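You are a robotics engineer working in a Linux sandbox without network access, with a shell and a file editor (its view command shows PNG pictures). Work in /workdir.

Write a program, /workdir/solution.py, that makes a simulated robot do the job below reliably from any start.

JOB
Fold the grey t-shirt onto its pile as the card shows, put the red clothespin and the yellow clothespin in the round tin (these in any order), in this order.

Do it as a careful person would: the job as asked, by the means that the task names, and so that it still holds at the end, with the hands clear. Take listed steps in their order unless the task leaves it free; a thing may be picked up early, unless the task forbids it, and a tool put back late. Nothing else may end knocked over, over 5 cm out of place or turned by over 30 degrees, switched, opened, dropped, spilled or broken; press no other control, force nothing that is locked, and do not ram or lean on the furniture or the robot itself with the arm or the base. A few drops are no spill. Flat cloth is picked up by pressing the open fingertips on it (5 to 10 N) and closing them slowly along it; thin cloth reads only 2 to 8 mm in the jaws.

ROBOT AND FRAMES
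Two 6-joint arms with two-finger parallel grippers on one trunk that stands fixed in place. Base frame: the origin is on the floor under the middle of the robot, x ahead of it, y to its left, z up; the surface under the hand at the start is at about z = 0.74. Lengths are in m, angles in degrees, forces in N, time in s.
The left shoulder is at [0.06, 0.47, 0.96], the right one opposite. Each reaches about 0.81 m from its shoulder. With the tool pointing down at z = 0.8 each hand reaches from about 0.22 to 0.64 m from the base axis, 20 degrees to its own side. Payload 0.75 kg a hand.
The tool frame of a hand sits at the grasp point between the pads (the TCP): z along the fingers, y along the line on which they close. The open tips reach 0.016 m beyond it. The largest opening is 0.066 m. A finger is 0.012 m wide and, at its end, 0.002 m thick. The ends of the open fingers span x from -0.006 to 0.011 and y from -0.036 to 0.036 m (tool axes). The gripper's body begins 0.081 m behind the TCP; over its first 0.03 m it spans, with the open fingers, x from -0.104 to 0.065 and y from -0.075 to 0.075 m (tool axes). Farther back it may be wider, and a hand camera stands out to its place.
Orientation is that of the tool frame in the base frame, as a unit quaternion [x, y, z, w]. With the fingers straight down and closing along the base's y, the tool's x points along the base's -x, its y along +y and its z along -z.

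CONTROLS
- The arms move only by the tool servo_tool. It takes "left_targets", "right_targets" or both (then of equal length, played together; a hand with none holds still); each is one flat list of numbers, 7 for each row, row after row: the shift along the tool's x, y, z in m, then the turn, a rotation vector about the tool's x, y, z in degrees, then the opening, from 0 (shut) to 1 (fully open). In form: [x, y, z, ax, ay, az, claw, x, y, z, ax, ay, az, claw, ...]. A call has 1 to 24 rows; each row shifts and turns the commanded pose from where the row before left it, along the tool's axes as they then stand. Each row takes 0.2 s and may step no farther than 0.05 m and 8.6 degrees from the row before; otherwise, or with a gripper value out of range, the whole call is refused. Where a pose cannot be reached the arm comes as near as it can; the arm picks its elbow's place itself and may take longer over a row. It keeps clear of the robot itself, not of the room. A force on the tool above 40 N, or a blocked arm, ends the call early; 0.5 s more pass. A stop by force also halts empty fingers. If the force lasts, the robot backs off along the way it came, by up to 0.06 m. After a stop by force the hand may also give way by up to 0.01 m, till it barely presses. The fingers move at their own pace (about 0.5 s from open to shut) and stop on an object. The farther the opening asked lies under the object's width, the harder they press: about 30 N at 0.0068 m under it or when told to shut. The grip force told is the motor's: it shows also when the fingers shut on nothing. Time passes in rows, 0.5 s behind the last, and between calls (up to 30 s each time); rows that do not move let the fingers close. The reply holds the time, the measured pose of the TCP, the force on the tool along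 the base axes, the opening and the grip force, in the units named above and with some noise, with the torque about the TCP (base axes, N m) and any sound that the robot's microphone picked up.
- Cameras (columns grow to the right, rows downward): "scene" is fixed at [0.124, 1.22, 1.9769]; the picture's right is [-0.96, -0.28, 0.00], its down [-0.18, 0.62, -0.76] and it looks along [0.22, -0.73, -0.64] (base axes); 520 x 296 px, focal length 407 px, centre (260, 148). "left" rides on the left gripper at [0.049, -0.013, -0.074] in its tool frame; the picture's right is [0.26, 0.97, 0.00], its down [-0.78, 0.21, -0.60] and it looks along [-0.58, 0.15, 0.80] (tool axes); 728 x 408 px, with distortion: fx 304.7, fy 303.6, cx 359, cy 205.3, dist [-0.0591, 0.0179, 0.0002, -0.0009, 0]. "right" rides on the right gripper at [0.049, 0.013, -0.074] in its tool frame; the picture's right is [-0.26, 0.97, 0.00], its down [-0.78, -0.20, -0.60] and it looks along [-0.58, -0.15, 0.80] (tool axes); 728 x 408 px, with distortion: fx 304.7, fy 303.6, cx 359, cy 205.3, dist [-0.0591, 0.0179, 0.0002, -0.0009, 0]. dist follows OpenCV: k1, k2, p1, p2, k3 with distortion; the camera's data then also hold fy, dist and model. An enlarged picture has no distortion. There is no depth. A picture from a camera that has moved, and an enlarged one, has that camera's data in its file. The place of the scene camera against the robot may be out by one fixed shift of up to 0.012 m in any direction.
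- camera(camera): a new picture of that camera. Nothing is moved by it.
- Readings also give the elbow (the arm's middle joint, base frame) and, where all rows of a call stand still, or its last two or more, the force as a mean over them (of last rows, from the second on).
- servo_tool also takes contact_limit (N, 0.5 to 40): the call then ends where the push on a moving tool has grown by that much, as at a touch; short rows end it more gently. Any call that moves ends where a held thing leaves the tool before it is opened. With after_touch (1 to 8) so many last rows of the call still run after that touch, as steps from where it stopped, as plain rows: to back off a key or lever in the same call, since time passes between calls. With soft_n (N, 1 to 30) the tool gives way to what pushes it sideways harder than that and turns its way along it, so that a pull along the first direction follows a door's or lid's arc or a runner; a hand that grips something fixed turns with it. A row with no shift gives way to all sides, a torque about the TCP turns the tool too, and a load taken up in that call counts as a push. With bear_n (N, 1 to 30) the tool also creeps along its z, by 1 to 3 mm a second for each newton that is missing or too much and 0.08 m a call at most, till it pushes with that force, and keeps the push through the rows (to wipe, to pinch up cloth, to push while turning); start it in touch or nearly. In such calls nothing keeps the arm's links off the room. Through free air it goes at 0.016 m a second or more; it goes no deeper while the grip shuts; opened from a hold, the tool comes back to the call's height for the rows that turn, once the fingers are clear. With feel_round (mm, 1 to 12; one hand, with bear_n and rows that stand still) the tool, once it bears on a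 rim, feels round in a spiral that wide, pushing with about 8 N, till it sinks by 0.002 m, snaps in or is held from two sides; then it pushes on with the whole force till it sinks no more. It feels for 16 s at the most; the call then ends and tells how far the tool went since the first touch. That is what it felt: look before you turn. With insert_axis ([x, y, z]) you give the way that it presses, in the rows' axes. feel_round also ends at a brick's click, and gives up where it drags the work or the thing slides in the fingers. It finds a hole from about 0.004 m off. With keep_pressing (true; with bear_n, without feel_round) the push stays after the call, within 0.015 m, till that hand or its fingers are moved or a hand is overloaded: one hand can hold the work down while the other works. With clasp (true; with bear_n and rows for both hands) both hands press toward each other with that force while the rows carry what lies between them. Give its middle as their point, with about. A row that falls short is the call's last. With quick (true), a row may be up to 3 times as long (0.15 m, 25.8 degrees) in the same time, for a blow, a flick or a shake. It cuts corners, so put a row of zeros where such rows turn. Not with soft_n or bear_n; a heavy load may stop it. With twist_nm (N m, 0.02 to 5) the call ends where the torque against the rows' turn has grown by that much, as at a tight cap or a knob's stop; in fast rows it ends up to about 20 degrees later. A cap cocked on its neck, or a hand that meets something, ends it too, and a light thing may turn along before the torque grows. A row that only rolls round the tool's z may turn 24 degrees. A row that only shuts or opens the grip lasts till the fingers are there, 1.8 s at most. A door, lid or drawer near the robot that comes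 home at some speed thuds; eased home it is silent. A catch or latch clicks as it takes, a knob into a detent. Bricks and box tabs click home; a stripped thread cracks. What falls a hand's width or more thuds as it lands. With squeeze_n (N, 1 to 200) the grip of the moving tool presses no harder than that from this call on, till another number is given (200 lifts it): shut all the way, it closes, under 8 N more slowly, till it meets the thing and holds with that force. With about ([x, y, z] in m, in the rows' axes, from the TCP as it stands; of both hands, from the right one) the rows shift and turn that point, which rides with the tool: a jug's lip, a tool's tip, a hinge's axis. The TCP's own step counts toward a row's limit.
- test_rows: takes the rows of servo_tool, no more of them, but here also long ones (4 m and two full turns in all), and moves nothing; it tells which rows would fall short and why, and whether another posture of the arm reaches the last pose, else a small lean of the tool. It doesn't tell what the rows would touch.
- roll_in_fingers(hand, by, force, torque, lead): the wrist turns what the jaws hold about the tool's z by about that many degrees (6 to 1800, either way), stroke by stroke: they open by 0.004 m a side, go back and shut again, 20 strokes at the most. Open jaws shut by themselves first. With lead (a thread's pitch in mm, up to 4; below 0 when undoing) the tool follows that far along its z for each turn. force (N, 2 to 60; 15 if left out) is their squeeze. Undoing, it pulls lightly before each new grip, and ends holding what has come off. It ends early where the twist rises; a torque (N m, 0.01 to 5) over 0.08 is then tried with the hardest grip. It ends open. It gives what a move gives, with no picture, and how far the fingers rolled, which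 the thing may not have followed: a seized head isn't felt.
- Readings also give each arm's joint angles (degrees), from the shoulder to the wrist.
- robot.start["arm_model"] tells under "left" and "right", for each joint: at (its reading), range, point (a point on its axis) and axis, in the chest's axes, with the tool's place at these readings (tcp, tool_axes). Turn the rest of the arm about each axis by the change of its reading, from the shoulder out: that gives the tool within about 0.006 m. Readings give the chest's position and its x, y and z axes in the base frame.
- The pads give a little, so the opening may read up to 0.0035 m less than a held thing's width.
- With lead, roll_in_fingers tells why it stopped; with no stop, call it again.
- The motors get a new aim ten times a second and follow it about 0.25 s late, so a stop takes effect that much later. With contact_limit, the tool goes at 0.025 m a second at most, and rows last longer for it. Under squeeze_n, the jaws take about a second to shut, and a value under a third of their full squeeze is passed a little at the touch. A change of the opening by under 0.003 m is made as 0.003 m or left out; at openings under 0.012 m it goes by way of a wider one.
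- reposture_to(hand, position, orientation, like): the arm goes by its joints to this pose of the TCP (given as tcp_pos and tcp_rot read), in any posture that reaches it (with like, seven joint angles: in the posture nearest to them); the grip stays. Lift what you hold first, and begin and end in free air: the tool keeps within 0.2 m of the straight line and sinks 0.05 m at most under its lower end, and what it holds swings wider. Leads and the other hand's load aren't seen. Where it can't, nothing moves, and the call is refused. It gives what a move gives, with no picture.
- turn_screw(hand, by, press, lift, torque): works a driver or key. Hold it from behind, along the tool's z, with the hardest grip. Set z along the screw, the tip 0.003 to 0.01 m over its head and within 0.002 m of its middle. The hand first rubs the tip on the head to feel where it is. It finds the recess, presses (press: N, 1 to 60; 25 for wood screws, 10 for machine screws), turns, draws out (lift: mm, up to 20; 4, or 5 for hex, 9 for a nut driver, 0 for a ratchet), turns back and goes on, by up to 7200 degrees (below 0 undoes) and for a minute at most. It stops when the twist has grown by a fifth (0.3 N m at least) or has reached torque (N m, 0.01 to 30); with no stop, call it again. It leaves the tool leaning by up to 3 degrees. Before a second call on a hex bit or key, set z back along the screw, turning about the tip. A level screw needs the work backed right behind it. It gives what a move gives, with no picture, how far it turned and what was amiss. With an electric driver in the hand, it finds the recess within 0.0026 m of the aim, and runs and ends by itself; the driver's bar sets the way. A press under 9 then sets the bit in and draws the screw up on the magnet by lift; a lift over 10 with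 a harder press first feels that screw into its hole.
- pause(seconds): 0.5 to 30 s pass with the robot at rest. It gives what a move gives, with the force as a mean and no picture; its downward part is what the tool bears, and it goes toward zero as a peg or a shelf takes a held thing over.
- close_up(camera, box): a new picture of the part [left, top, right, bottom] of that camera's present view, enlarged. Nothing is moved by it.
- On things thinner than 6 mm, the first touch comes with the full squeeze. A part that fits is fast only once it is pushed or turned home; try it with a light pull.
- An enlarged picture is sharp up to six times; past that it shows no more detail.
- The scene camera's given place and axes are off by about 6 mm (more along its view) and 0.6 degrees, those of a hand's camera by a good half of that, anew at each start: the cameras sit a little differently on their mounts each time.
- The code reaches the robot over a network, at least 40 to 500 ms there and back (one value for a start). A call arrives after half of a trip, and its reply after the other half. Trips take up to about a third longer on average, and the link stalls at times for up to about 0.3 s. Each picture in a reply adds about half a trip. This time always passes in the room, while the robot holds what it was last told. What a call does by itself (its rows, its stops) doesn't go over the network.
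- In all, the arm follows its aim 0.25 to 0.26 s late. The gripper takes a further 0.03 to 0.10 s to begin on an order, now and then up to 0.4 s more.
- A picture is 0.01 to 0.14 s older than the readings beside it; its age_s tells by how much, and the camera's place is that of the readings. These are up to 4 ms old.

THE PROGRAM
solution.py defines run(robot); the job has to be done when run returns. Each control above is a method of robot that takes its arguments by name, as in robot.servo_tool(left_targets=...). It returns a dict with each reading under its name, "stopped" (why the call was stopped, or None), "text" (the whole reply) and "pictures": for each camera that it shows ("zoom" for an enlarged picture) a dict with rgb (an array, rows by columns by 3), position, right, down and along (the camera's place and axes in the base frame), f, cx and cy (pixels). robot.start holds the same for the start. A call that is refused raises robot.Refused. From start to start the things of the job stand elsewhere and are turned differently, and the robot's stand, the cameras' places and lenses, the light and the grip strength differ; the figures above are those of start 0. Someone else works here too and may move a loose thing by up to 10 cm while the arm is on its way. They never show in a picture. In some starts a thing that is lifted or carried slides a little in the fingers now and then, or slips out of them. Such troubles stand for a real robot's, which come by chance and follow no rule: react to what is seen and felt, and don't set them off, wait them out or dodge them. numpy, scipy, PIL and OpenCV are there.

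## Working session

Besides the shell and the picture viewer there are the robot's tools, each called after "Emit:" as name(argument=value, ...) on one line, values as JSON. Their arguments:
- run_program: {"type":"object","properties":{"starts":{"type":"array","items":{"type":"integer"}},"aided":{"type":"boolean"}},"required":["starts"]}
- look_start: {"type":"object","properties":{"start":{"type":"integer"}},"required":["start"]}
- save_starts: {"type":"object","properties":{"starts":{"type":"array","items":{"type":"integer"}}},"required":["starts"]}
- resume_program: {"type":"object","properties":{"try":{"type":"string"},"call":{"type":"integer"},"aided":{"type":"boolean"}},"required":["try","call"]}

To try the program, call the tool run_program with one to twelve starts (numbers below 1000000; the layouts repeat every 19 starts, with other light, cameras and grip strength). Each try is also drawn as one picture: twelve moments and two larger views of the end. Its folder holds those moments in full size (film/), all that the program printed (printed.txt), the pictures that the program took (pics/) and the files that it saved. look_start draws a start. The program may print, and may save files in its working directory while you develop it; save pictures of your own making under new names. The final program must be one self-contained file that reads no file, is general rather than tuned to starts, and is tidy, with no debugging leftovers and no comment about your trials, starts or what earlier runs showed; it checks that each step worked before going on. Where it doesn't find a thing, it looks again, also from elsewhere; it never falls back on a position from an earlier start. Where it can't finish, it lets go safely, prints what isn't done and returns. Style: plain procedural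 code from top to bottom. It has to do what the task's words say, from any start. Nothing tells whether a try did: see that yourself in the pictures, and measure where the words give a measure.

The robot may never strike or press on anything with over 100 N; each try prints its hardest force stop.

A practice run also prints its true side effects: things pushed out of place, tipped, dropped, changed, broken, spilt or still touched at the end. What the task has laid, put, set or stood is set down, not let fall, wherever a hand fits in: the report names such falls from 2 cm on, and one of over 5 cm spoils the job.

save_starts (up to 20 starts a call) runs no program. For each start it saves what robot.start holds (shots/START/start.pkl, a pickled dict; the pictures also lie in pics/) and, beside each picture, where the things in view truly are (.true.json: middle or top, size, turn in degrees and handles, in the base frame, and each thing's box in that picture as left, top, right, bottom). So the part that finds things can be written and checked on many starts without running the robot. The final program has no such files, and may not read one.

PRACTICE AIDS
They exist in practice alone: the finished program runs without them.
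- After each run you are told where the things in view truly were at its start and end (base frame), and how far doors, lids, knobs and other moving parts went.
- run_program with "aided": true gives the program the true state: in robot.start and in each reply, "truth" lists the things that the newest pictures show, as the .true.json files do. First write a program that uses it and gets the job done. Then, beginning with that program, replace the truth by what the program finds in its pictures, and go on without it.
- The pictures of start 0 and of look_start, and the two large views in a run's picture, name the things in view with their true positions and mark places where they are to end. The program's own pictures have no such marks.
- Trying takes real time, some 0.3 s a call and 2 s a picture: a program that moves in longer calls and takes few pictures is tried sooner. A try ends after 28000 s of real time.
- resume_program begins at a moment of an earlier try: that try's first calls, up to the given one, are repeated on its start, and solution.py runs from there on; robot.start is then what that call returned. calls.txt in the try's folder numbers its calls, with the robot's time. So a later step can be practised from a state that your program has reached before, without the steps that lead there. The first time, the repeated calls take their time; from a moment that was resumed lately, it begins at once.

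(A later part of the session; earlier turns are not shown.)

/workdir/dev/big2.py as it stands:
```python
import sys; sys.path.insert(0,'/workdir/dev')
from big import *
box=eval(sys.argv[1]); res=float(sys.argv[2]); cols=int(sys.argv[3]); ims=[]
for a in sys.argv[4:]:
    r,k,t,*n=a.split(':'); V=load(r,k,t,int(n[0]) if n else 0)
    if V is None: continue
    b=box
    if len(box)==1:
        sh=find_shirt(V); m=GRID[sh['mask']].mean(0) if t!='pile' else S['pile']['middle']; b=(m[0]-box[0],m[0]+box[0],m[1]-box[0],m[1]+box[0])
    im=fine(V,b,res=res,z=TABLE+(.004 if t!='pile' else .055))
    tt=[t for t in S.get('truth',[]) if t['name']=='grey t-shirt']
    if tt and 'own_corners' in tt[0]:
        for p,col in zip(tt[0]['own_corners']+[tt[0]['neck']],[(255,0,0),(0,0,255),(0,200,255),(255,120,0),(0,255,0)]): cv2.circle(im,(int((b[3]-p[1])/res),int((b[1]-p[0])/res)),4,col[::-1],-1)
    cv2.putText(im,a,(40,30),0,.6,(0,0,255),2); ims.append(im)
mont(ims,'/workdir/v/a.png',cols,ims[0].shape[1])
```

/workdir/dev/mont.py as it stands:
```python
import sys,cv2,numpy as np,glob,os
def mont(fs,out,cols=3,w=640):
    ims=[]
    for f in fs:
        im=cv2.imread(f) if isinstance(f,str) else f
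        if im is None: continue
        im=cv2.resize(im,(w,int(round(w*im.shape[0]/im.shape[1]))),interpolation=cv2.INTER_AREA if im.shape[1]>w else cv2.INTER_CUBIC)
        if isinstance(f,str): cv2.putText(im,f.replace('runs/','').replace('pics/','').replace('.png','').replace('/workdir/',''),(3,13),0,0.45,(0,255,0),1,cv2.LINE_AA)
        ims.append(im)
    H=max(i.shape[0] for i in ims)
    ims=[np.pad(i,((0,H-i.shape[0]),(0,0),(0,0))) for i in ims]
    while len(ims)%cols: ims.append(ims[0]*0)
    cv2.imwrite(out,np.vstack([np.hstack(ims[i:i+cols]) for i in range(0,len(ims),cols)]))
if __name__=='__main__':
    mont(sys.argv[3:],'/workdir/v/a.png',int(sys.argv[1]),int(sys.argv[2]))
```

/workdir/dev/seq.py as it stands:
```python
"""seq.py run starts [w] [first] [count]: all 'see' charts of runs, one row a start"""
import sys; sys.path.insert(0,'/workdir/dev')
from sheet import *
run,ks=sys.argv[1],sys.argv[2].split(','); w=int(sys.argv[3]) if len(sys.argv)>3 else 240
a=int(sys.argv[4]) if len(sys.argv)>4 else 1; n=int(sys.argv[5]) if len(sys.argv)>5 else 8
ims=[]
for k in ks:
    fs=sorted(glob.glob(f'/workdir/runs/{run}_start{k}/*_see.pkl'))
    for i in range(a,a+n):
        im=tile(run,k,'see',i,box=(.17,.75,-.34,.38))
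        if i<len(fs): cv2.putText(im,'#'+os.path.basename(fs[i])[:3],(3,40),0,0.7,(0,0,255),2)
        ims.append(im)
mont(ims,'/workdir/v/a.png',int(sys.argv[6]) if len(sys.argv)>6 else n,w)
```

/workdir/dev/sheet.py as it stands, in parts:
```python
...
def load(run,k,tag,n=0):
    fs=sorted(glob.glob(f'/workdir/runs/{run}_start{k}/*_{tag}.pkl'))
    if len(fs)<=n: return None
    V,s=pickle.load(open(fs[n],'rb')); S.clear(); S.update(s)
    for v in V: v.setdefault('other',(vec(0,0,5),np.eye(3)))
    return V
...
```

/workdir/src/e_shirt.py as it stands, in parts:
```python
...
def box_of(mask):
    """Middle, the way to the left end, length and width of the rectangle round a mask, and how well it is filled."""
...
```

```bash
cd /workdir; for k in 0 1 2 3 4 6 7 9 11 12 15 17; do echo "== $k"; grep -E "< far_corner|< take_tail|< take_from|< take_corner|< turn_over|< near_fold (None|\[)|< fold_far|< fold_hem|< put_on_pile|< open_out|STOP.*force|STOP.*reach" runs/014_start$k/notes.txt | sed -E 's/ t=[0-9]+ real=/@/; s/np.float64//; s/< //' | cut -c1-48 | tr '\n' ';'; echo; done
```

```text
== 0
#75@384 take_from_heap True;#83@694 take_tail 0.411404470468517;#89@874 far_corner ('hem', (0.007791548461374265;#95@1132 open_out None;#106@1379 turn_over True;#110@1391 near_fold [[ 0.2719 -0.162 ];#115@1648 fold_far_side True;#124@1925 fold_hem True;#136@2440 put_on_pile True;
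== 1
#89@399 take_from_heap True;#97@692 take_tail 0.43592003525721684;#103@870 far_corner ('hem', (0.00643478318639749;#109@1109 open_out None;#115@1242 take_corner True;#123@1672 take_tail 0.37313655798056655;#129@2187 far_corner ('other sleeve', (0.0060516;#132@2293 STOP servo_tool stopped in row 9 (left;#137@2430 open_out None;#144@2496 STOP servo_tool stopped in row 9 (righ;#150@2615 turn_over True;#154@2625 near_fold [[ 0.2644 -0.1584];#156@2672 STOP servo_tool stopped in row 9 (righ;#160@2749 fold_far_side True;#169@2952 fold_hem True;#183@3490 put_on_pile True;
== 2
#102@584 take_from_heap True;#110@851 take_tail 0.45033793028598923;#116@1012 far_corner ('hem', (0.0077521508949418;#118@1095 STOP servo_tool stopped in row 9 (righ;#123@1240 open_out None;#129@1319 take_corner True;#137@1724 take_tail 0.3939323429343961;#143@1938 far_corner ('other sleeve', (0.0069633;#146@2026 STOP servo_tool stopped in row 8 (righ;#151@2266 open_out None;#163@2531 turn_over True;#167@2544 near_fold [[ 0.2667 -0.1623];#172@2712 fold_far_side True;#182@3060 fold_hem True;#196@3648 put_on_pile True;
== 3
#87@370 STOP servo_tool stopped in row 9 (left h;#88@387 take_from_heap True;#96@616 take_tail 0.4337998473219966;#102@774 far_corner ('hem', (0.00668855838330019;#104@861 STOP servo_tool stopped in row 8 (right;#109@990 open_out None;#115@1071 take_corner True;#123@1433 take_tail 0.43576128097722067;#129@1609 far_corner ('other sleeve', (0.0043172;#132@1670 STOP servo_tool stopped in row 9 (righ;#137@1971 open_out None;#149@2221 turn_over True;#153@2233 near_fold [[ 0.2682 -0.1736];#158@2408 fold_far_side True;#164@2485 STOP servo_tool stopped in row 9 (righ;#168@2659 fold_hem True;#182@3192 put_on_pile True;#250@3466 STOP servo_tool None t: 573.9 left_tcp;
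== 4
#87@394 take_from_heap True;#95@694 take_tail 0.4233824249020793;#101@874 far_corner ('hem', (0.00415599593366941;#107@1080 open_out None;#114@1129 STOP servo_tool stopped in row 8 (left;#115@1151 take_corner True;#123@1426 take_tail 0.41402280401438535;#129@1618 far_corner ('other sleeve', (0.0040145;#136@1854 open_out None;#148@2054 turn_over True;#161@2256 turn_over True;#173@2570 turn_over True;#179@2695 take_corner True;#187@2909 take_tail 0.436685233155363;#194@3069 far_corner ('other sleeve', (0.0083633;#196@3096 open_out None;#202@3187 take_corner True;#210@3372 take_tail 0.42725390244215955;#217@3524 far_corner ('hem', (0.0083061077190151;#224@3704 open_out None;#236@3841 turn_over True;#241@3854 near_fold [[ 0.2658 -0.198 ];#247@3998 fold_far_side True;
== 6
#86@430 take_from_heap True;#94@743 take_tail 0.4527831879809481;#100@925 far_corner ('hem', (0.00674996728425517;#106@1196 open_out None;#118@1465 turn_over True;#122@1477 near_fold [[ 0.2661 -0.1584];#128@1703 fold_far_side True;#135@1774 STOP servo_tool stopped in row 8 (left;#139@1989 fold_hem True;#151@2268 put_on_pile True;
== 7
#66@199 STOP servo_tool stopped in row 1 (right ;#109@606 take_from_heap True;#118@877 take_tail 0.4381331360763071;#125@1039 far_corner ('hem', (0.0071783209523296;#131@1270 open_out None;#143@1540 turn_over True;#147@1551 near_fold [[ 0.2733 -0.1696];#152@1697 fold_far_side True;#158@1857 STOP servo_tool stopped in row 9 (left;#162@1974 fold_hem True;#174@2442 put_on_pile True;
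== 9
#76@372 STOP servo_tool stopped in row 9 (left h;#77@389 take_from_heap True;#85@712 take_tail 0.4364155509817223;#91@948 far_corner ('hem', (0.004660494185739582;#97@1216 open_out None;#109@1433 turn_over True;#115@1497 take_corner True;#124@1747 take_tail 0.47693910844218046;#131@1927 far_corner ('other sleeve', (0.0049887;#133@1948 open_out None;#139@2001 take_corner True;#148@2300 take_tail 0.41663421351249796;#156@2501 far_corner ('hem', (0.0122628308457461;#156@2501 open_out None;#165@2591 STOP servo_tool stopped in row 7 (righ;#171@2810 turn_over True;#178@2904 take_corner True;#186@3094 take_tail 0.43327666652404245;#193@3242 far_corner (None, (0.01996355221543428;#206@3543 take_tail 0.4707115719714963;#214@3697 far_corner ('other sleeve', (0.0054500;#223@3864 open_out None;#230@3911 take_corner True;
== 11
#70@223 STOP servo_tool stopped in row 9 (right ;#79@358 take_from_heap True;#87@608 take_tail 0.4117208810545245;#93@789 far_corner ('hem', (0.009756187804495603;#99@1053 open_out None;#105@1166 take_corner True;#113@1442 take_tail 0.4164664589725198;#119@1717 far_corner ('other sleeve', (0.0058039;#120@1739 open_out None;#125@1802 take_corner True;#133@2081 take_tail 0.4166525887758505;#139@2251 far_corner (None, (0.02292171771822103;#150@2578 take_tail 0.4267381318841903;#156@2748 far_corner ('other sleeve', (0.0118151;#157@2770 open_out None;#162@2867 take_corner True;#170@3053 take_tail 0.42288957506559405;#176@3205 far_corner ('other sleeve', (0.0121663;#183@3383 open_out None;#189@3467 take_corner True;#198@3655 take_tail 0.4639389142112418;#204@3779 far_corner (None, (0.01668631765179528;#205@3792 open_out None;#210@3873 take_corner True;#217@4016 STOP servo_tool stopped in row 9 (righ;
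== 12
#74@212 STOP servo_tool stopped in row 9 (right ;#83@350 STOP servo_tool stopped in row 9 (left h;#84@368 take_from_heap True;#93@711 take_tail 0.4298728930617423;#100@888 far_corner ('other sleeve', (0.00749506;#104@1074 STOP servo_tool stopped in row 9 (righ;#109@1243 open_out None;#115@1330 take_corner True;#124@1639 take_tail 0.4620891533699018;#130@1807 far_corner ('other sleeve', (0.0064091;#133@1891 STOP servo_tool stopped in row 9 (righ;#138@2065 open_out None;#144@2129 take_corner True;#152@2355 take_tail 0.45675434736894804;#158@2526 far_corner ('other sleeve', (0.0050461;#165@2761 open_out None;#177@2922 turn_over True;#185@3013 STOP servo_tool stopped in row 9 (righ;#191@3183 turn_over True;#196@3195 near_fold [[ 0.2618 -0.1704];#202@3302 fold_far_side True;#211@3480 fold_hem True;#212@3486 STOP servo_tool stopped in row 3 (righ;#223@3855 STOP servo_tool None t: 529.1 left_tcp;#225@3881 STOP servo_tool None t: 530.7 left_tcp;#225@3881 put_on_pile True;
== 15
#77@423 take_from_heap True;#85@728 take_tail 0.415478874368456;#91@914 far_corner ('hem', (0.007615313950730918;#97@1207 open_out None;#109@1447 turn_over True;#113@1459 near_fold [[ 0.2702 -0.1584];#119@1669 fold_far_side True;#128@1971 fold_hem True;#140@2333 put_on_pile True;
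== 17
#113@486 STOP servo_tool stopped in row 2 (right;#118@619 take_from_heap True;#126@877 take_tail 0.42524372904880947;#132@1029 far_corner ('hem', (0.0121027800209291;#138@1236 open_out None;#144@1348 take_corner True;#152@1670 take_tail 0.4059443293737424;#158@1848 far_corner ('other sleeve', (0.0064403;#162@1932 STOP servo_tool stopped in row 8 (righ;#167@2150 open_out None;#173@2208 take_corner True;#181@2582 take_tail 0.44231682547078777;#187@2741 far_corner ('other sleeve', (0.0046935;#194@2985 open_out None;#206@3199 turn_over True;#210@3210 near_fold [[ 0.2676 -0.1582];#215@3412 fold_far_side True;#220@3425 fold_hem False;#226@3513 take_corner True;#234@3717 take_tail 0.42673701899103905;#241@3838 far_corner (None, (0.02003715233708208;
```

```bash
cd /workdir; python dev/seq.py 014 0,1,2,3,4,6 200 3 10; cp v/a.png v/b.png; python dev/seq.py 014 7,9,11,12,15,17 200 3 10
```

```text
(no output)
```

View /workdir/v/b.png

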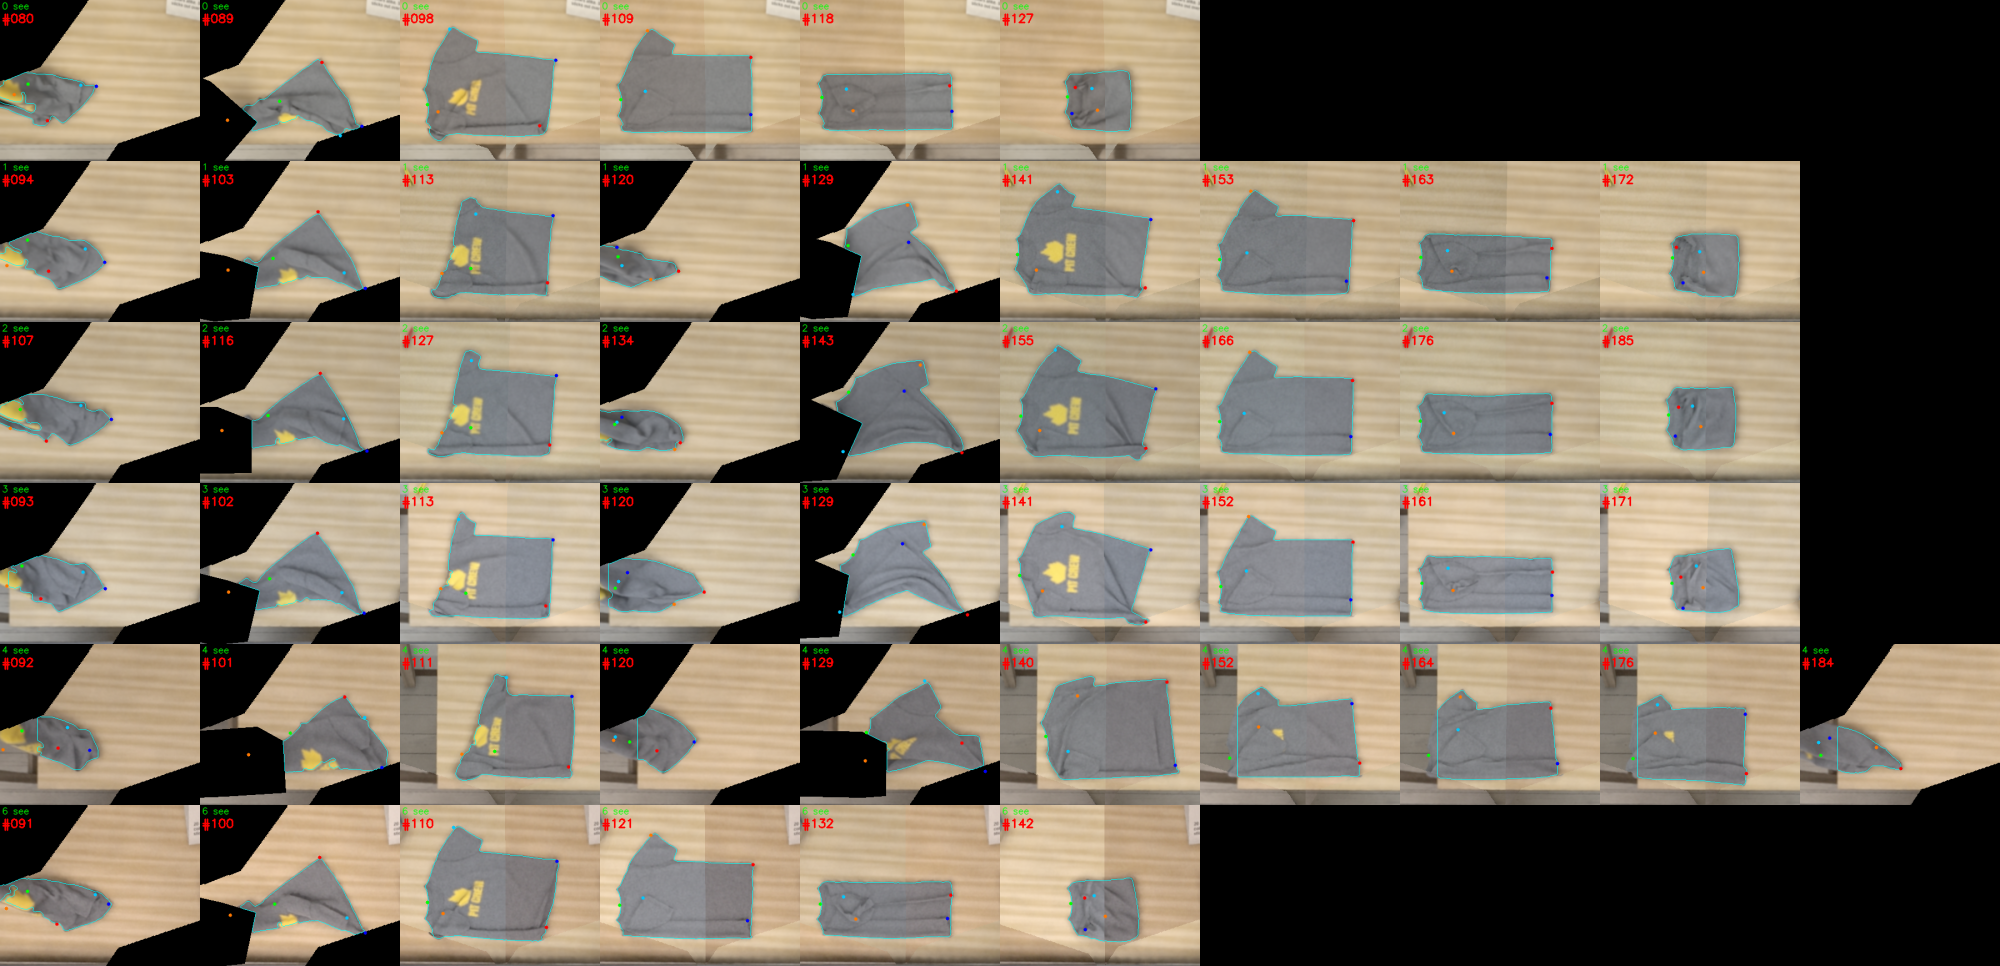

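View /workdir/v/a.png

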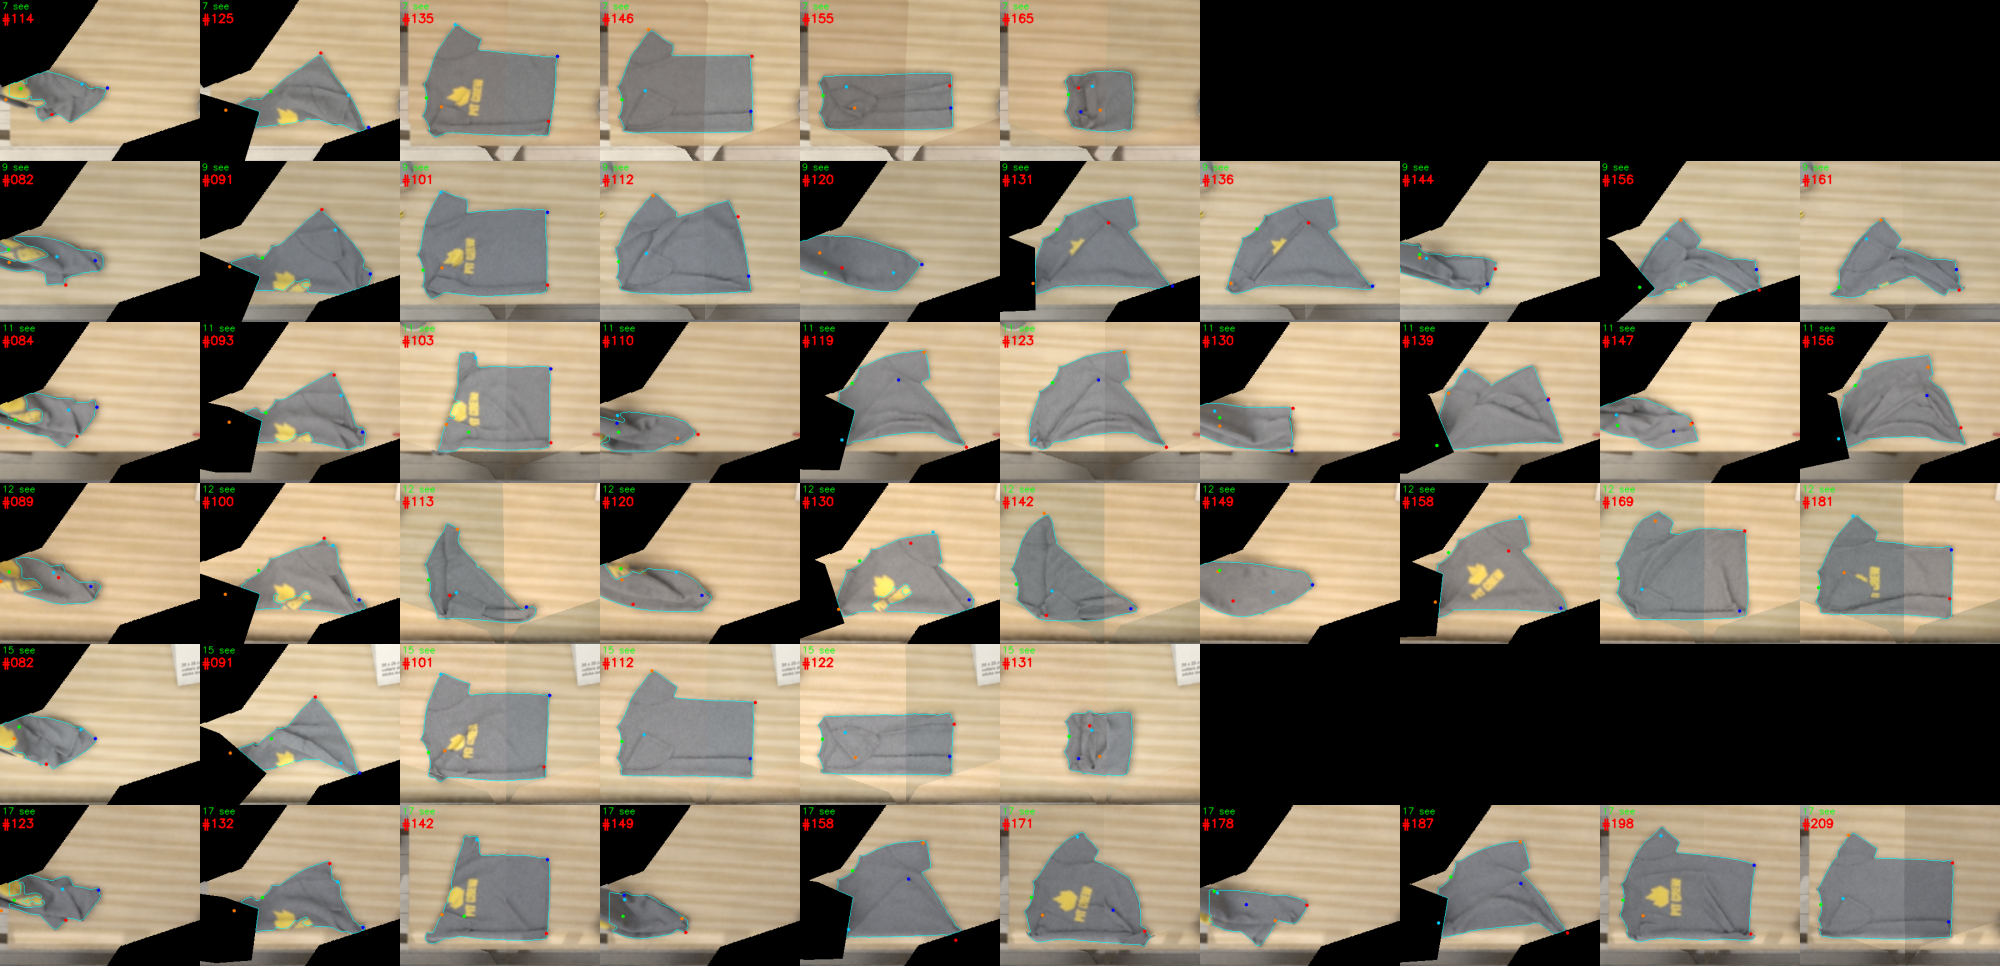

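```bash
cd /workdir; python dev/big2.py "(0.17,)" 0.0007 4 014:0:pile:0 014:6:pile:0 014:7:pile:0 014:15:pile:0 014:0:pile:1 014:6:pile:1 014:7:pile:1 014:15:pile:1 014:1:pile:0 014:2:pile:0 014:3:pile:0 014:12:pile:0; cp v/a.png v/b.png; f=""; for k in 0 6 7 15 1 2 3 12; do f="$f $(ls runs/014_start$k/*.jpg | grep -B2 -m1 _pile)"; done; python dev/mont.py 6 330 $f; for k in 0 6 7 15 1 2 3 12; do grep -h " pile {" runs/014_start$k/notes.txt | cut -c1-260;  done
```

```text
#143 t=317 real=2468 pile {'centre': [0.417, -0.488, 0.798], 'corners': [[0.519, -0.602, 0.777], [0.549, -0.425, 0.772], [0.329, -0.382, 0.8], [0.331, -0.587, 0.802]], 'top_z': 0.831, 'own_corners': [[0.522, -0.427, 0.795], [0.517, -0.603, 0.766], [0.463, -0.4
#153 t=337 real=2567 pile {'centre': [0.417, -0.49, 0.796], 'corners': [[0.517, -0.606, 0.775], [0.553, -0.427, 0.775], [0.329, -0.382, 0.8], [0.32, -0.576, 0.809]], 'top_z': 0.83, 'own_corners': [[0.521, -0.429, 0.792], [0.516, -0.606, 0.763], [0.461, -0.449,
#158 t=355 real=2294 pile {'centre': [0.443, -0.456, 0.8], 'corners': [[0.345, -0.556, 0.798], [0.545, -0.547, 0.797], [0.541, -0.371, 0.78], [0.342, -0.361, 0.798]], 'top_z': 0.831, 'own_corners': [[0.545, -0.395, 0.77], [0.536, -0.544, 0.779], [0.515, -0.419
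#168 t=376 real=2391 pile {'centre': [0.443, -0.462, 0.797], 'corners': [[0.34, -0.557, 0.803], [0.545, -0.557, 0.797], [0.541, -0.371, 0.78], [0.343, -0.363, 0.799]], 'top_z': 0.826, 'own_corners': [[0.545, -0.395, 0.769], [0.535, -0.55, 0.781], [0.508, -0.43
#181 t=408 real=2474 pile {'centre': [0.445, -0.605, 0.798], 'corners': [[0.363, -0.707, 0.818], [0.564, -0.693, 0.791], [0.572, -0.529, 0.778], [0.332, -0.514, 0.804]], 'top_z': 0.831, 'own_corners': [[0.542, -0.548, 0.79], [0.56, -0.683, 0.789], [0.485, -0.5
#193 t=432 real=2570 pile {'centre': [0.444, -0.586, 0.794], 'corners': [[0.373, -0.701, 0.807], [0.567, -0.695, 0.788], [0.555, -0.474, 0.78], [0.318, -0.514, 0.797]], 'top_z': 0.828, 'own_corners': [[0.53, -0.498, 0.788], [0.569, -0.684, 0.79], [0.477, -0.52
#147 t=366 real=2363 pile {'centre': [0.4, -0.564, 0.799], 'corners': [[0.512, -0.65, 0.783], [0.537, -0.512, 0.804], [0.304, -0.449, 0.806], [0.316, -0.635, 0.814]], 'top_z': 0.844, 'own_corners': [[0.503, -0.532, 0.783], [0.502, -0.619, 0.784], [0.441, -0.53
#159 t=392 real=2478 pile {'centre': [0.4, -0.576, 0.795], 'corners': [[0.511, -0.674, 0.778], [0.532, -0.501, 0.783], [0.305, -0.461, 0.814], [0.303, -0.676, 0.802]], 'top_z': 0.824, 'own_corners': [[0.509, -0.514, 0.783], [0.499, -0.656, 0.784], [0.444, -0.5
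#189 t=431 real=3522 pile {'centre': [0.378, -0.699, 0.806], 'corners': [[0.324, -0.765, 0.786], [0.507, -0.743, 0.791], [0.477, -0.614, 0.786], [0.29, -0.624, 0.808]], 'top_z': 0.86, 'own_corners': [[0.477, -0.614, 0.786], [0.407, -0.79, 0.747], [0.444, -0.69
#199 t=450 real=3600 pile {'centre': [0.379, -0.703, 0.805], 'corners': [[0.505, -0.755, 0.79], [0.504, -0.662, 0.792], [0.292, -0.622, 0.806], [0.313, -0.758, 0.788]], 'top_z': 0.858, 'own_corners': [[0.488, -0.65, 0.785], [0.403, -0.795, 0.747], [0.444, -0.7
#202 t=502 real=3675 pile {'centre': [0.434, -0.735, 0.803], 'corners': [[0.493, -0.839, 0.78], [0.551, -0.784, 0.766], [0.394, -0.616, 0.785], [0.349, -0.729, 0.806]], 'top_z': 0.847, 'own_corners': [[0.501, -0.824, 0.772], [0.473, -0.789, 0.769], [0.479, -0.
#214 t=526 real=3710 pile {'centre': [0.434, -0.735, 0.803], 'corners': [[0.493, -0.839, 0.78], [0.551, -0.784, 0.766], [0.394, -0.616, 0.785], [0.349, -0.729, 0.806]], 'top_z': 0.847, 'own_corners': [[0.501, -0.824, 0.772], [0.473, -0.789, 0.769], [0.479, -0.
#188 t=448 real=3223 pile {'centre': [0.431, -0.64, 0.804], 'corners': [[0.533, -0.718, 0.792], [0.506, -0.575, 0.786], [0.34, -0.56, 0.82], [0.343, -0.689, 0.792]], 'top_z': 0.844, 'own_corners': [[0.553, -0.65, 0.816], [0.481, -0.726, 0.771], [0.464, -0.687,
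#200 t=472 real=3294 pile {'centre': [0.44, -0.659, 0.802], 'corners': [[0.506, -0.755, 0.758], [0.536, -0.623, 0.788], [0.375, -0.554, 0.821], [0.338, -0.681, 0.786]], 'top_z': 0.844, 'own_corners': [[0.551, -0.716, 0.8], [0.456, -0.74, 0.753], [0.456, -0.714
#231 t=544 real=3919 pile {'centre': [0.413, -0.526, 0.805], 'corners': [[0.314, -0.564, 0.79], [0.537, -0.572, 0.795], [0.513, -0.439, 0.796], [0.302, -0.475, 0.802]], 'top_z': 0.85, 'own_corners': [[0.514, -0.47, 0.792], [0.464, -0.614, 0.776], [0.493, -0.52
#241 t=565 real=3974 pile {'centre': [0.416, -0.535, 0.802], 'corners': [[0.387, -0.626, 0.785], [0.529, -0.61, 0.791], [0.506, -0.426, 0.787], [0.31, -0.478, 0.798]], 'top_z': 0.849, 'own_corners': [[0.517, -0.457, 0.79], [0.446, -0.625, 0.758], [0.494, -0.55
```

View /workdir/v/b.png

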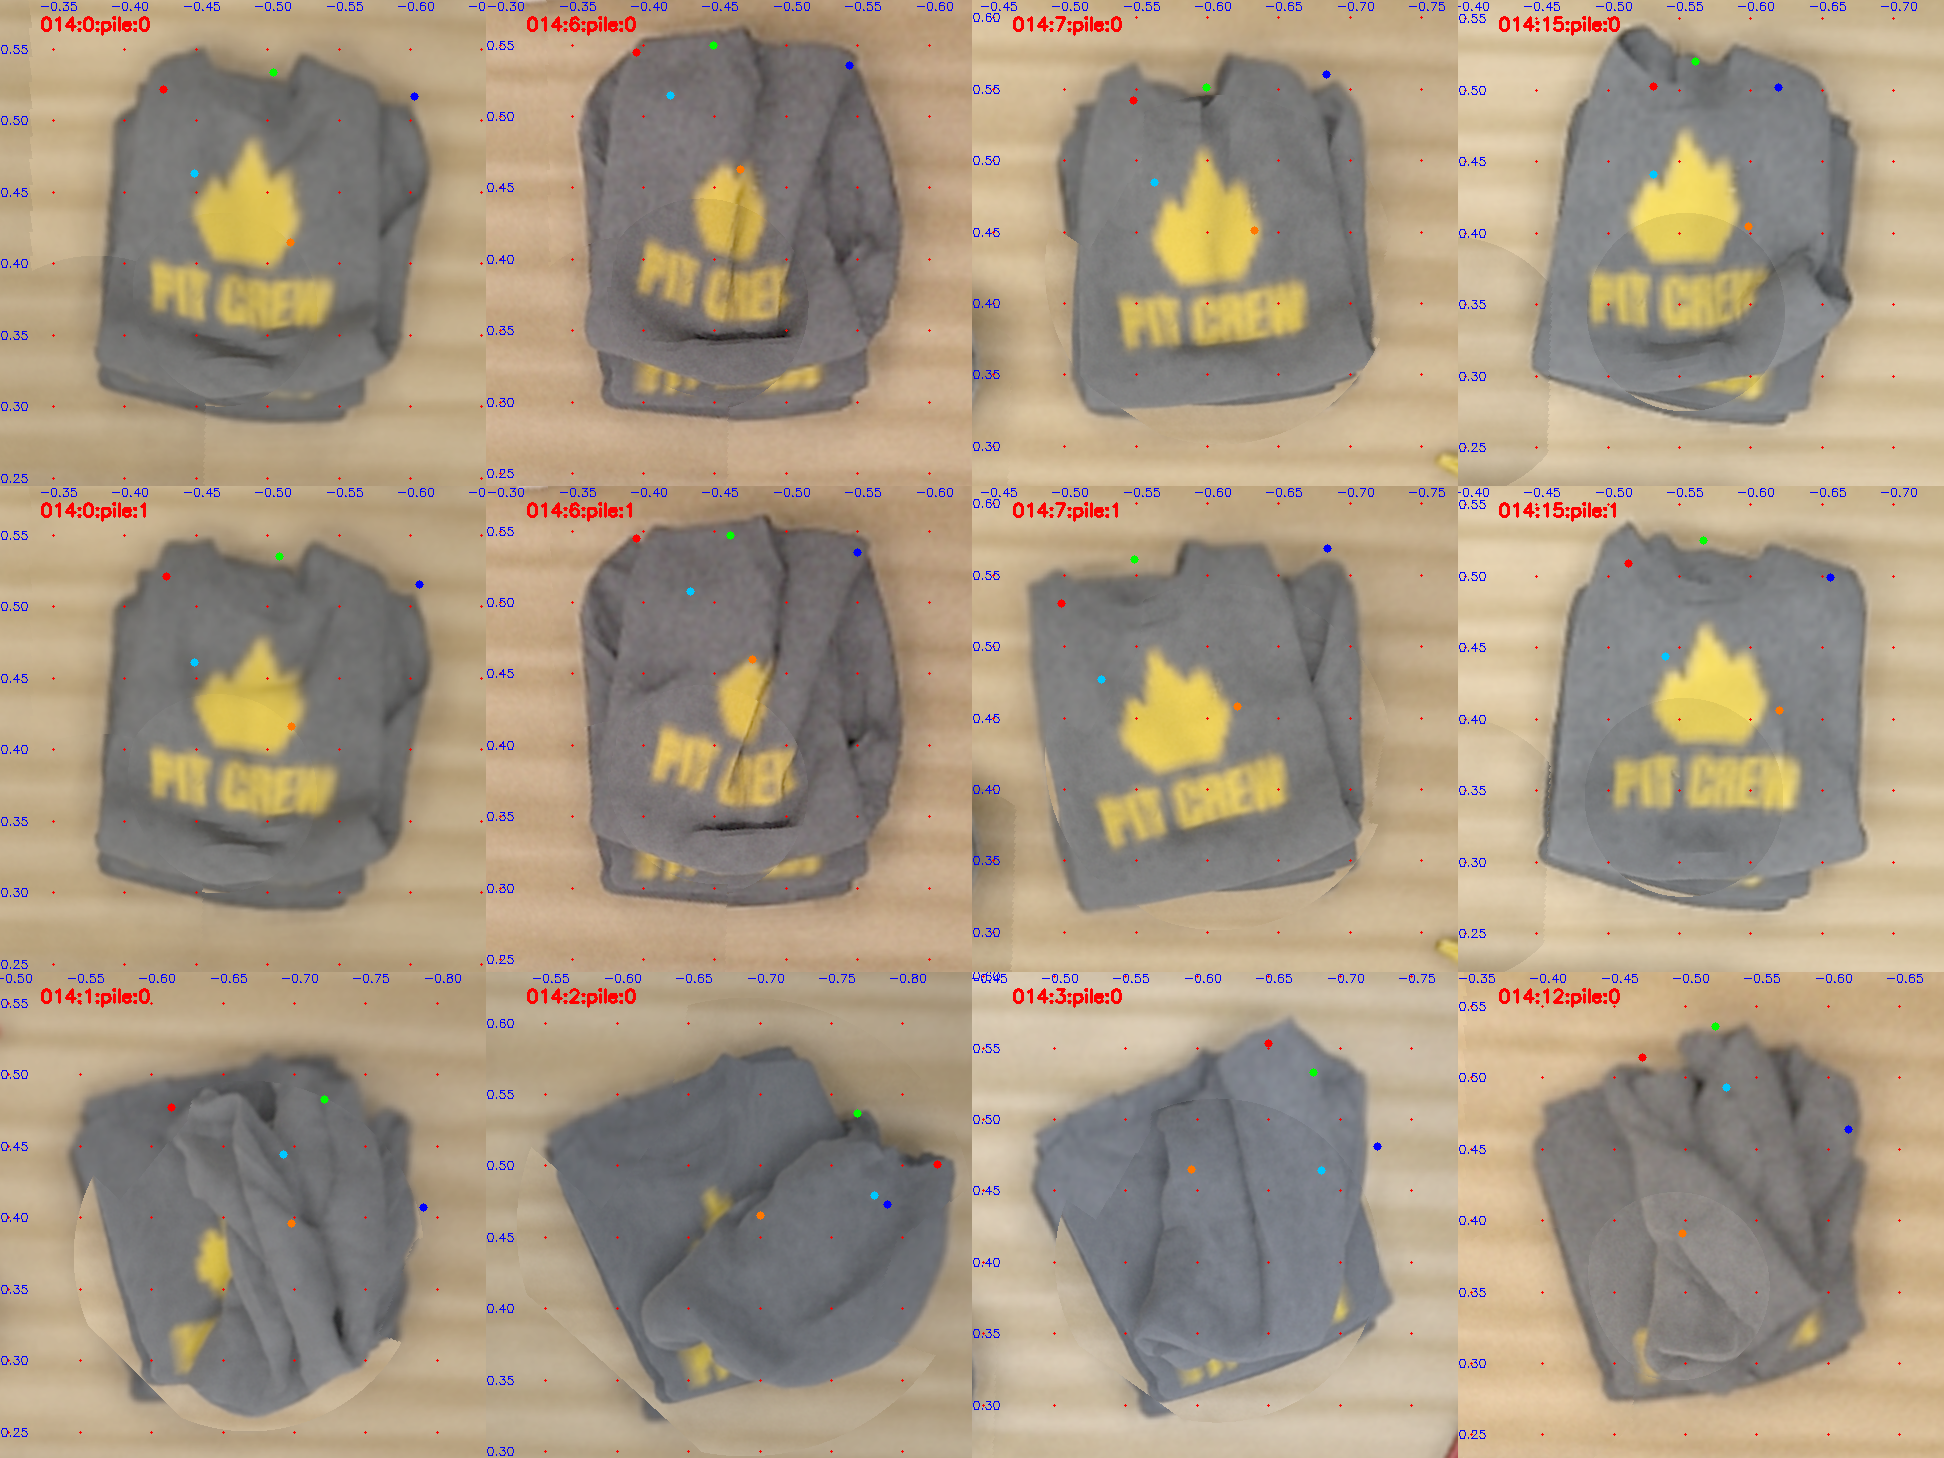

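View /workdir/v/a.png

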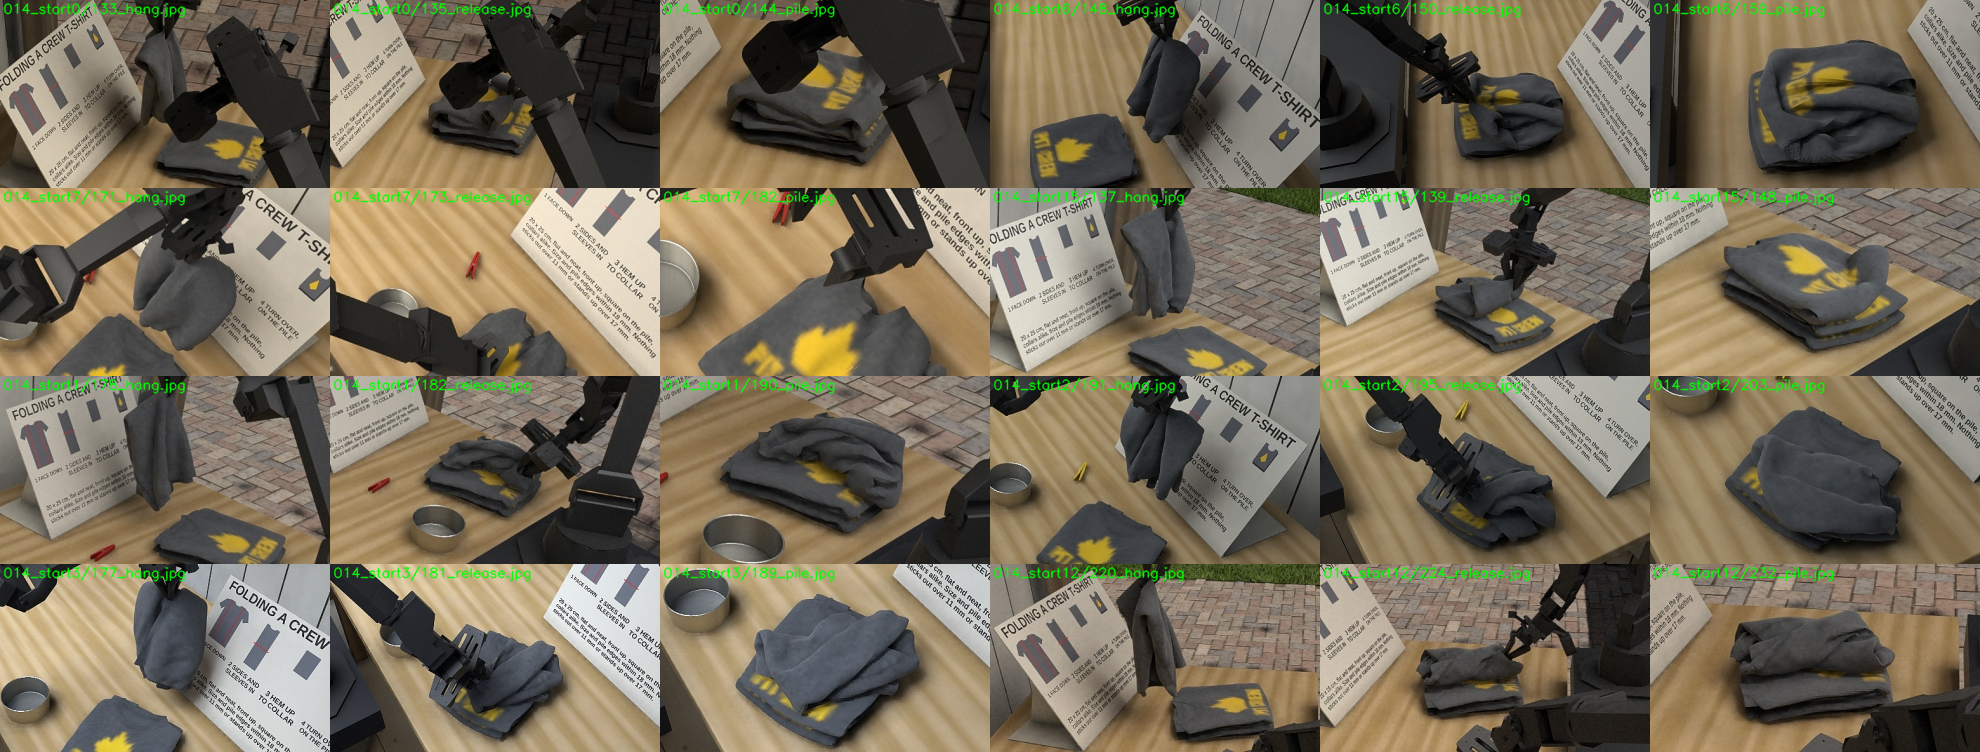

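```bash
cd /workdir; cat > /tmp/t2.py <<'E'
import pickle,sys,numpy as np,re
from scipy.spatial.transform import Rotation as Ro
np.set_printoptions(precision=3,suppress=True,linewidth=200)
run=sys.argv[1]
for k in sys.argv[2].split(','):
    L=pickle.load(open(f'runs/{run}_start{k}/log.pkl','rb')); N=open(f'runs/{run}_start{k}/notes.txt').read()
    a=int(re.findall(r'#(\d+) .*> put_on_pile',N)[0]); b=int(re.findall(r'#(\d+) .*< put_on_pile',N)[0])
    print('==',k,re.findall(r"< box_of.*'length': np.float64\((0....).*'width': np.float64\((0....)",N)[-2:])
    for i in range(a,b):
        n,ar,r,t=L[i]
        if n!='servo_tool': continue
        R=Ro.from_quat(r['right_tcp_rot']).as_matrix()
        print(i+1,len(ar.get('right_targets',[]))//7,np.array(r['right_tcp_pos']),'lean %.0f az %.0f closing %.0f'%(np.degrees(np.arccos(-R[2,2])),np.degrees(np.arctan2(R[1,2],R[0,2])),np.degrees(np.arctan2(R[1,1],R[0,1]))),np.delete(r['right_joint angles'],2).round(),r['right_opening'])
E
python /tmp/t2.py 014 0,7,15,6,1,2,3,12
```

```text
== 0 [('0.480', '0.204'), ('0.238', '0.219')]
129 15 [ 0.389 -0.061  0.792] lean 3 az 125 closing 89 [50. 46. 72.  3. 62. 50.] 0.0661
130 12 [ 0.384 -0.065  0.78 ] lean 3 az 170 closing 89 [50. 47. 72.  3. 63. 50.] 0.0081
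131 15 [ 0.445 -0.157  1.036] lean 9 az 54 closing 118 [38. 22. 64.  2. 85. 10.] 0.0078
132 15 [ 0.551 -0.493  1.036] lean 4 az 93 closing 175 [ -4.  28.  54.   4.  98. -88.] 0.0078
134 12 [ 0.36  -0.477  0.847] lean 27 az -3 closing 172 [ -1.  -6. 149.  -5.  10. -79.] 0.0078
136 6 [ 0.34  -0.474  0.958] lean 26 az 0 closing 173 [ -1. -27. 140.   1.  41. -86.] 0.0261
== 7 [('0.479', '0.204'), ('0.244', '0.219')]
167 15 [ 0.394 -0.066  0.789] lean 2 az 20 closing 92 [51. 45. 74. -1. 60. 49.] 0.0638
168 12 [ 0.388 -0.072  0.777] lean 1 az -40 closing 92 [51. 46. 74. -1. 60. 49.] 0.0074
169 17 [ 0.466 -0.221  1.045] lean 10 az 23 closing 127 [32. 16. 72. -2. 82. -5.] 0.0074
170 16 [ 0.586 -0.593  1.043] lean 3 az -15 closing -174 [ -13.   43.   27.   -0.  107. -109.] 0.0074
172 12 [ 0.38  -0.609  0.827] lean 16 az 4 closing -172 [ -28.    9.  130.   17.   28. -140.] 0.0074
174 6 [ 0.365 -0.611  0.943] lean 15 az 6 closing -173 [ -30.   -7.  123.   11.   53. -133.] 0.0264
== 15 [('0.485', '0.222'), ('0.242', '0.230')]
133 15 [ 0.394 -0.069  0.785] lean 1 az 103 closing 88 [50. 46. 73.  1. 61. 52.] 0.066
134 12 [ 0.386 -0.07   0.773] lean 2 az -147 closing 88 [51. 47. 73.  1. 62. 52.] 0.0077
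135 17 [ 0.458 -0.216  1.037] lean 9 az 36 closing 120 [32. 16. 73.  1. 82.  2.] 0.0077
136 16 [ 0.548 -0.584  1.035] lean 2 az 102 closing 174 [-14.  32.  49.   2. 100. -98.] 0.0077
138 11 [ 0.358 -0.556  0.87 ] lean 2 az 112 closing 174 [ -17.    4.  124.    2.   53. -102.] 0.0077
140 6 [ 0.354 -0.557  0.986] lean 2 az 112 closing 174 [ -18.   -7.  112.    2.   76. -102.] 0.0264
== 6 [('0.485', '0.205'), ('0.253', '0.228')]
144 16 [ 0.376 -0.084  0.788] lean 3 az 10 closing 94 [51. 40. 82. -2. 56. 48.] 0.0503
145 12 [ 0.371 -0.09   0.778] lean 2 az -35 closing 94 [51. 41. 83. -2. 56. 48.] 0.0055
146 15 [ 0.436 -0.125  1.064] lean 17 az 36 closing 120 [43. 19. 65. -2. 80. 14.] 0.0055
147 15 [ 0.594 -0.447  1.066] lean 21 az 2 closing -177 [  2.  21.  62.  -0.  76. -90.] 0.0051
149 14 [ 0.338 -0.457  0.849] lean 29 az 5 closing -175 [   2.  -10.  154.   11.    8. -104.] 0.0051
151 6 [ 0.317 -0.459  0.96 ] lean 28 az 5 closing -175 [  1. -34. 144.   2.  41. -95.] 0.0261
== 1 [('0.478', '0.210'), ('0.248', '0.227')]
174 16 [ 0.377 -0.095  0.789] lean 6 az -15 closing 92 [52. 39. 85. -6. 54. 54.] 0.049
175 12 [ 0.37  -0.1    0.778] lean 5 az -35 closing 92 [52. 40. 86. -6. 54. 54.] 0.0038
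176 18 [ 0.457 -0.229  1.065] lean 14 az 7 closing 125 [34. 12. 74. -6. 82. -2.] 0.0038
177 17 [ 0.585 -0.625  1.063] lean 9 az -46 closing -170 [ -15.   42.   26.   -5.  105. -116.] 0.0041
179 19 [ 0.352 -0.664  0.866] lean 19 az 13 closing 141 [ -42.    5.  127.   25.   40. -112.] 0.0038
180 19 [ 0.331 -0.665  0.843] lean 24 az 17 closing -11 [-49.   7. 132.  38.  37.  20.] 0.0038
181 19 [ 0.31  -0.666  0.818] lean 27 az 15 closing -160 [-54.  10. 137.  51.  34. 154.] 0.0038
183 6 [ 0.286 -0.671  0.923] lean 32 az 3 closing -160 [-60. -12. 137.  40.  47. 167.] 0.0266
== 2 [('0.484', '0.219'), ('0.248', '0.225')]
187 15 [ 0.405 -0.076  0.786] lean 2 az 136 closing 87 [48. 46. 71.  2. 62. 50.] 0.0636
188 12 [ 0.397 -0.081  0.777] lean 3 az 176 closing 87 [48. 47. 73.  2. 62. 50.] 0.007
189 17 [ 0.487 -0.219  1.042] lean 16 az 53 closing 129 [ 28.  17.  72.   7.  77. -11.] 0.0067
190 17 [ 0.629 -0.606  1.043] lean 21 az 31 closing -160 [ -19.   44.   28.   16.   94. -126.] 0.0065
192 19 [ 0.437 -0.684  0.859] lean 24 az 30 closing 136 [ -40.   20.  107.   31.   48. -107.] 0.0065
193 19 [ 0.42  -0.694  0.846] lean 29 az 27 closing -18 [-44.  20. 112.  40.  46.  32.] 0.0065
194 18 [ 0.406 -0.702  0.827] lean 33 az 24 closing -159 [-48.  22. 116.  49.  43. 163.] 0.0065
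196 6 [ 0.386 -0.71   0.938] lean 38 az 13 closing -156 [-52.   5. 117.  46.  51. 168.] 0.0266
== 3 [('0.477', '0.206'), ('0.242', '0.227')]
173 16 [ 0.407 -0.094  0.79 ] lean 0 az -157 closing 99 [47. 44. 75.  0. 61. 38.] 0.0656
174 12 [ 0.399 -0.1    0.778] lean 2 az -138 closing 99 [47. 45. 76.  0. 62. 38.] 0.0062
175 16 [ 0.462 -0.193  1.05 ] lean 9 az 34 closing 136 [ 35.  20.  65.  -0.  86. -11.] 0.0062
176 16 [ 0.593 -0.541  1.054] lean 3 az 15 closing -156 [  -8.   44.   23.    1.  110. -122.] 0.0062
178 19 [ 0.392 -0.621  0.868] lean 22 az 32 closing 148 [ -36.    8.  123.   30.   44. -116.] 0.0062
179 19 [ 0.382 -0.626  0.859] lean 28 az 30 closing -5 [-40.   9. 126.  41.  42.  22.] 0.0062
180 19 [ 0.371 -0.631  0.846] lean 32 az 27 closing -154 [-44.  10. 130.  50.  40. 160.] 0.0062
182 6 [ 0.35  -0.638  0.955] lean 38 az 16 closing -150 [-50. -10. 130.  46.  52. 167.] 0.0262
== 12 [('0.479', '0.207'), ('0.264', '0.252')]
216 7 [ 0.392 -0.097  0.787] lean 3 az 48 closing 93 [48. 40. 84.  0. 54. 46.] 0.0654
217 12 [ 0.385 -0.103  0.778] lean 1 az 56 closing 93 [48. 41. 84.  0. 54. 46.] 0.0053
218 15 [ 0.438 -0.132  1.074] lean 18 az 45 closing 124 [42. 17. 66.  1. 78.  8.] 0.0051
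219 15 [ 0.551 -0.467  1.074] lean 22 az 15 closing -164 [  -2.   12.   75.    7.   73. -109.] 0.005
221 19 [ 0.354 -0.523  0.875] lean 33 az 18 closing 130 [ -25.  -10.  148.   55.   27. -115.] 0.0048
222 18 [ 0.336 -0.527  0.847] lean 38 az 23 closing -20 [-33.  -4. 153.  79.  31.   0.] 0.0045
223 18 [ 0.325 -0.529  0.833] lean 40 az 20 closing -84 [-36.  -0. 157.  94.  32.  56.] 0.0045
225 6 [ 0.323 -0.528  0.832] lean 40 az 21 closing -85 [-36.  -1. 157.  92.  32.  59.] 0.0266
```

```bash
cd /workdir; a=""; for k in 0 6 7 15 1 2 3 12; do n=$(ls runs/014_start$k/*_see.pkl | wc -l); a="$a 014:$k:see:$((n-2)) 014:$k:see:$((n-1))"; done; python dev/big2.py "(0.23,0.52,-0.2,0.33)" 0.00107 4 $a
```

```text
(no output)
```

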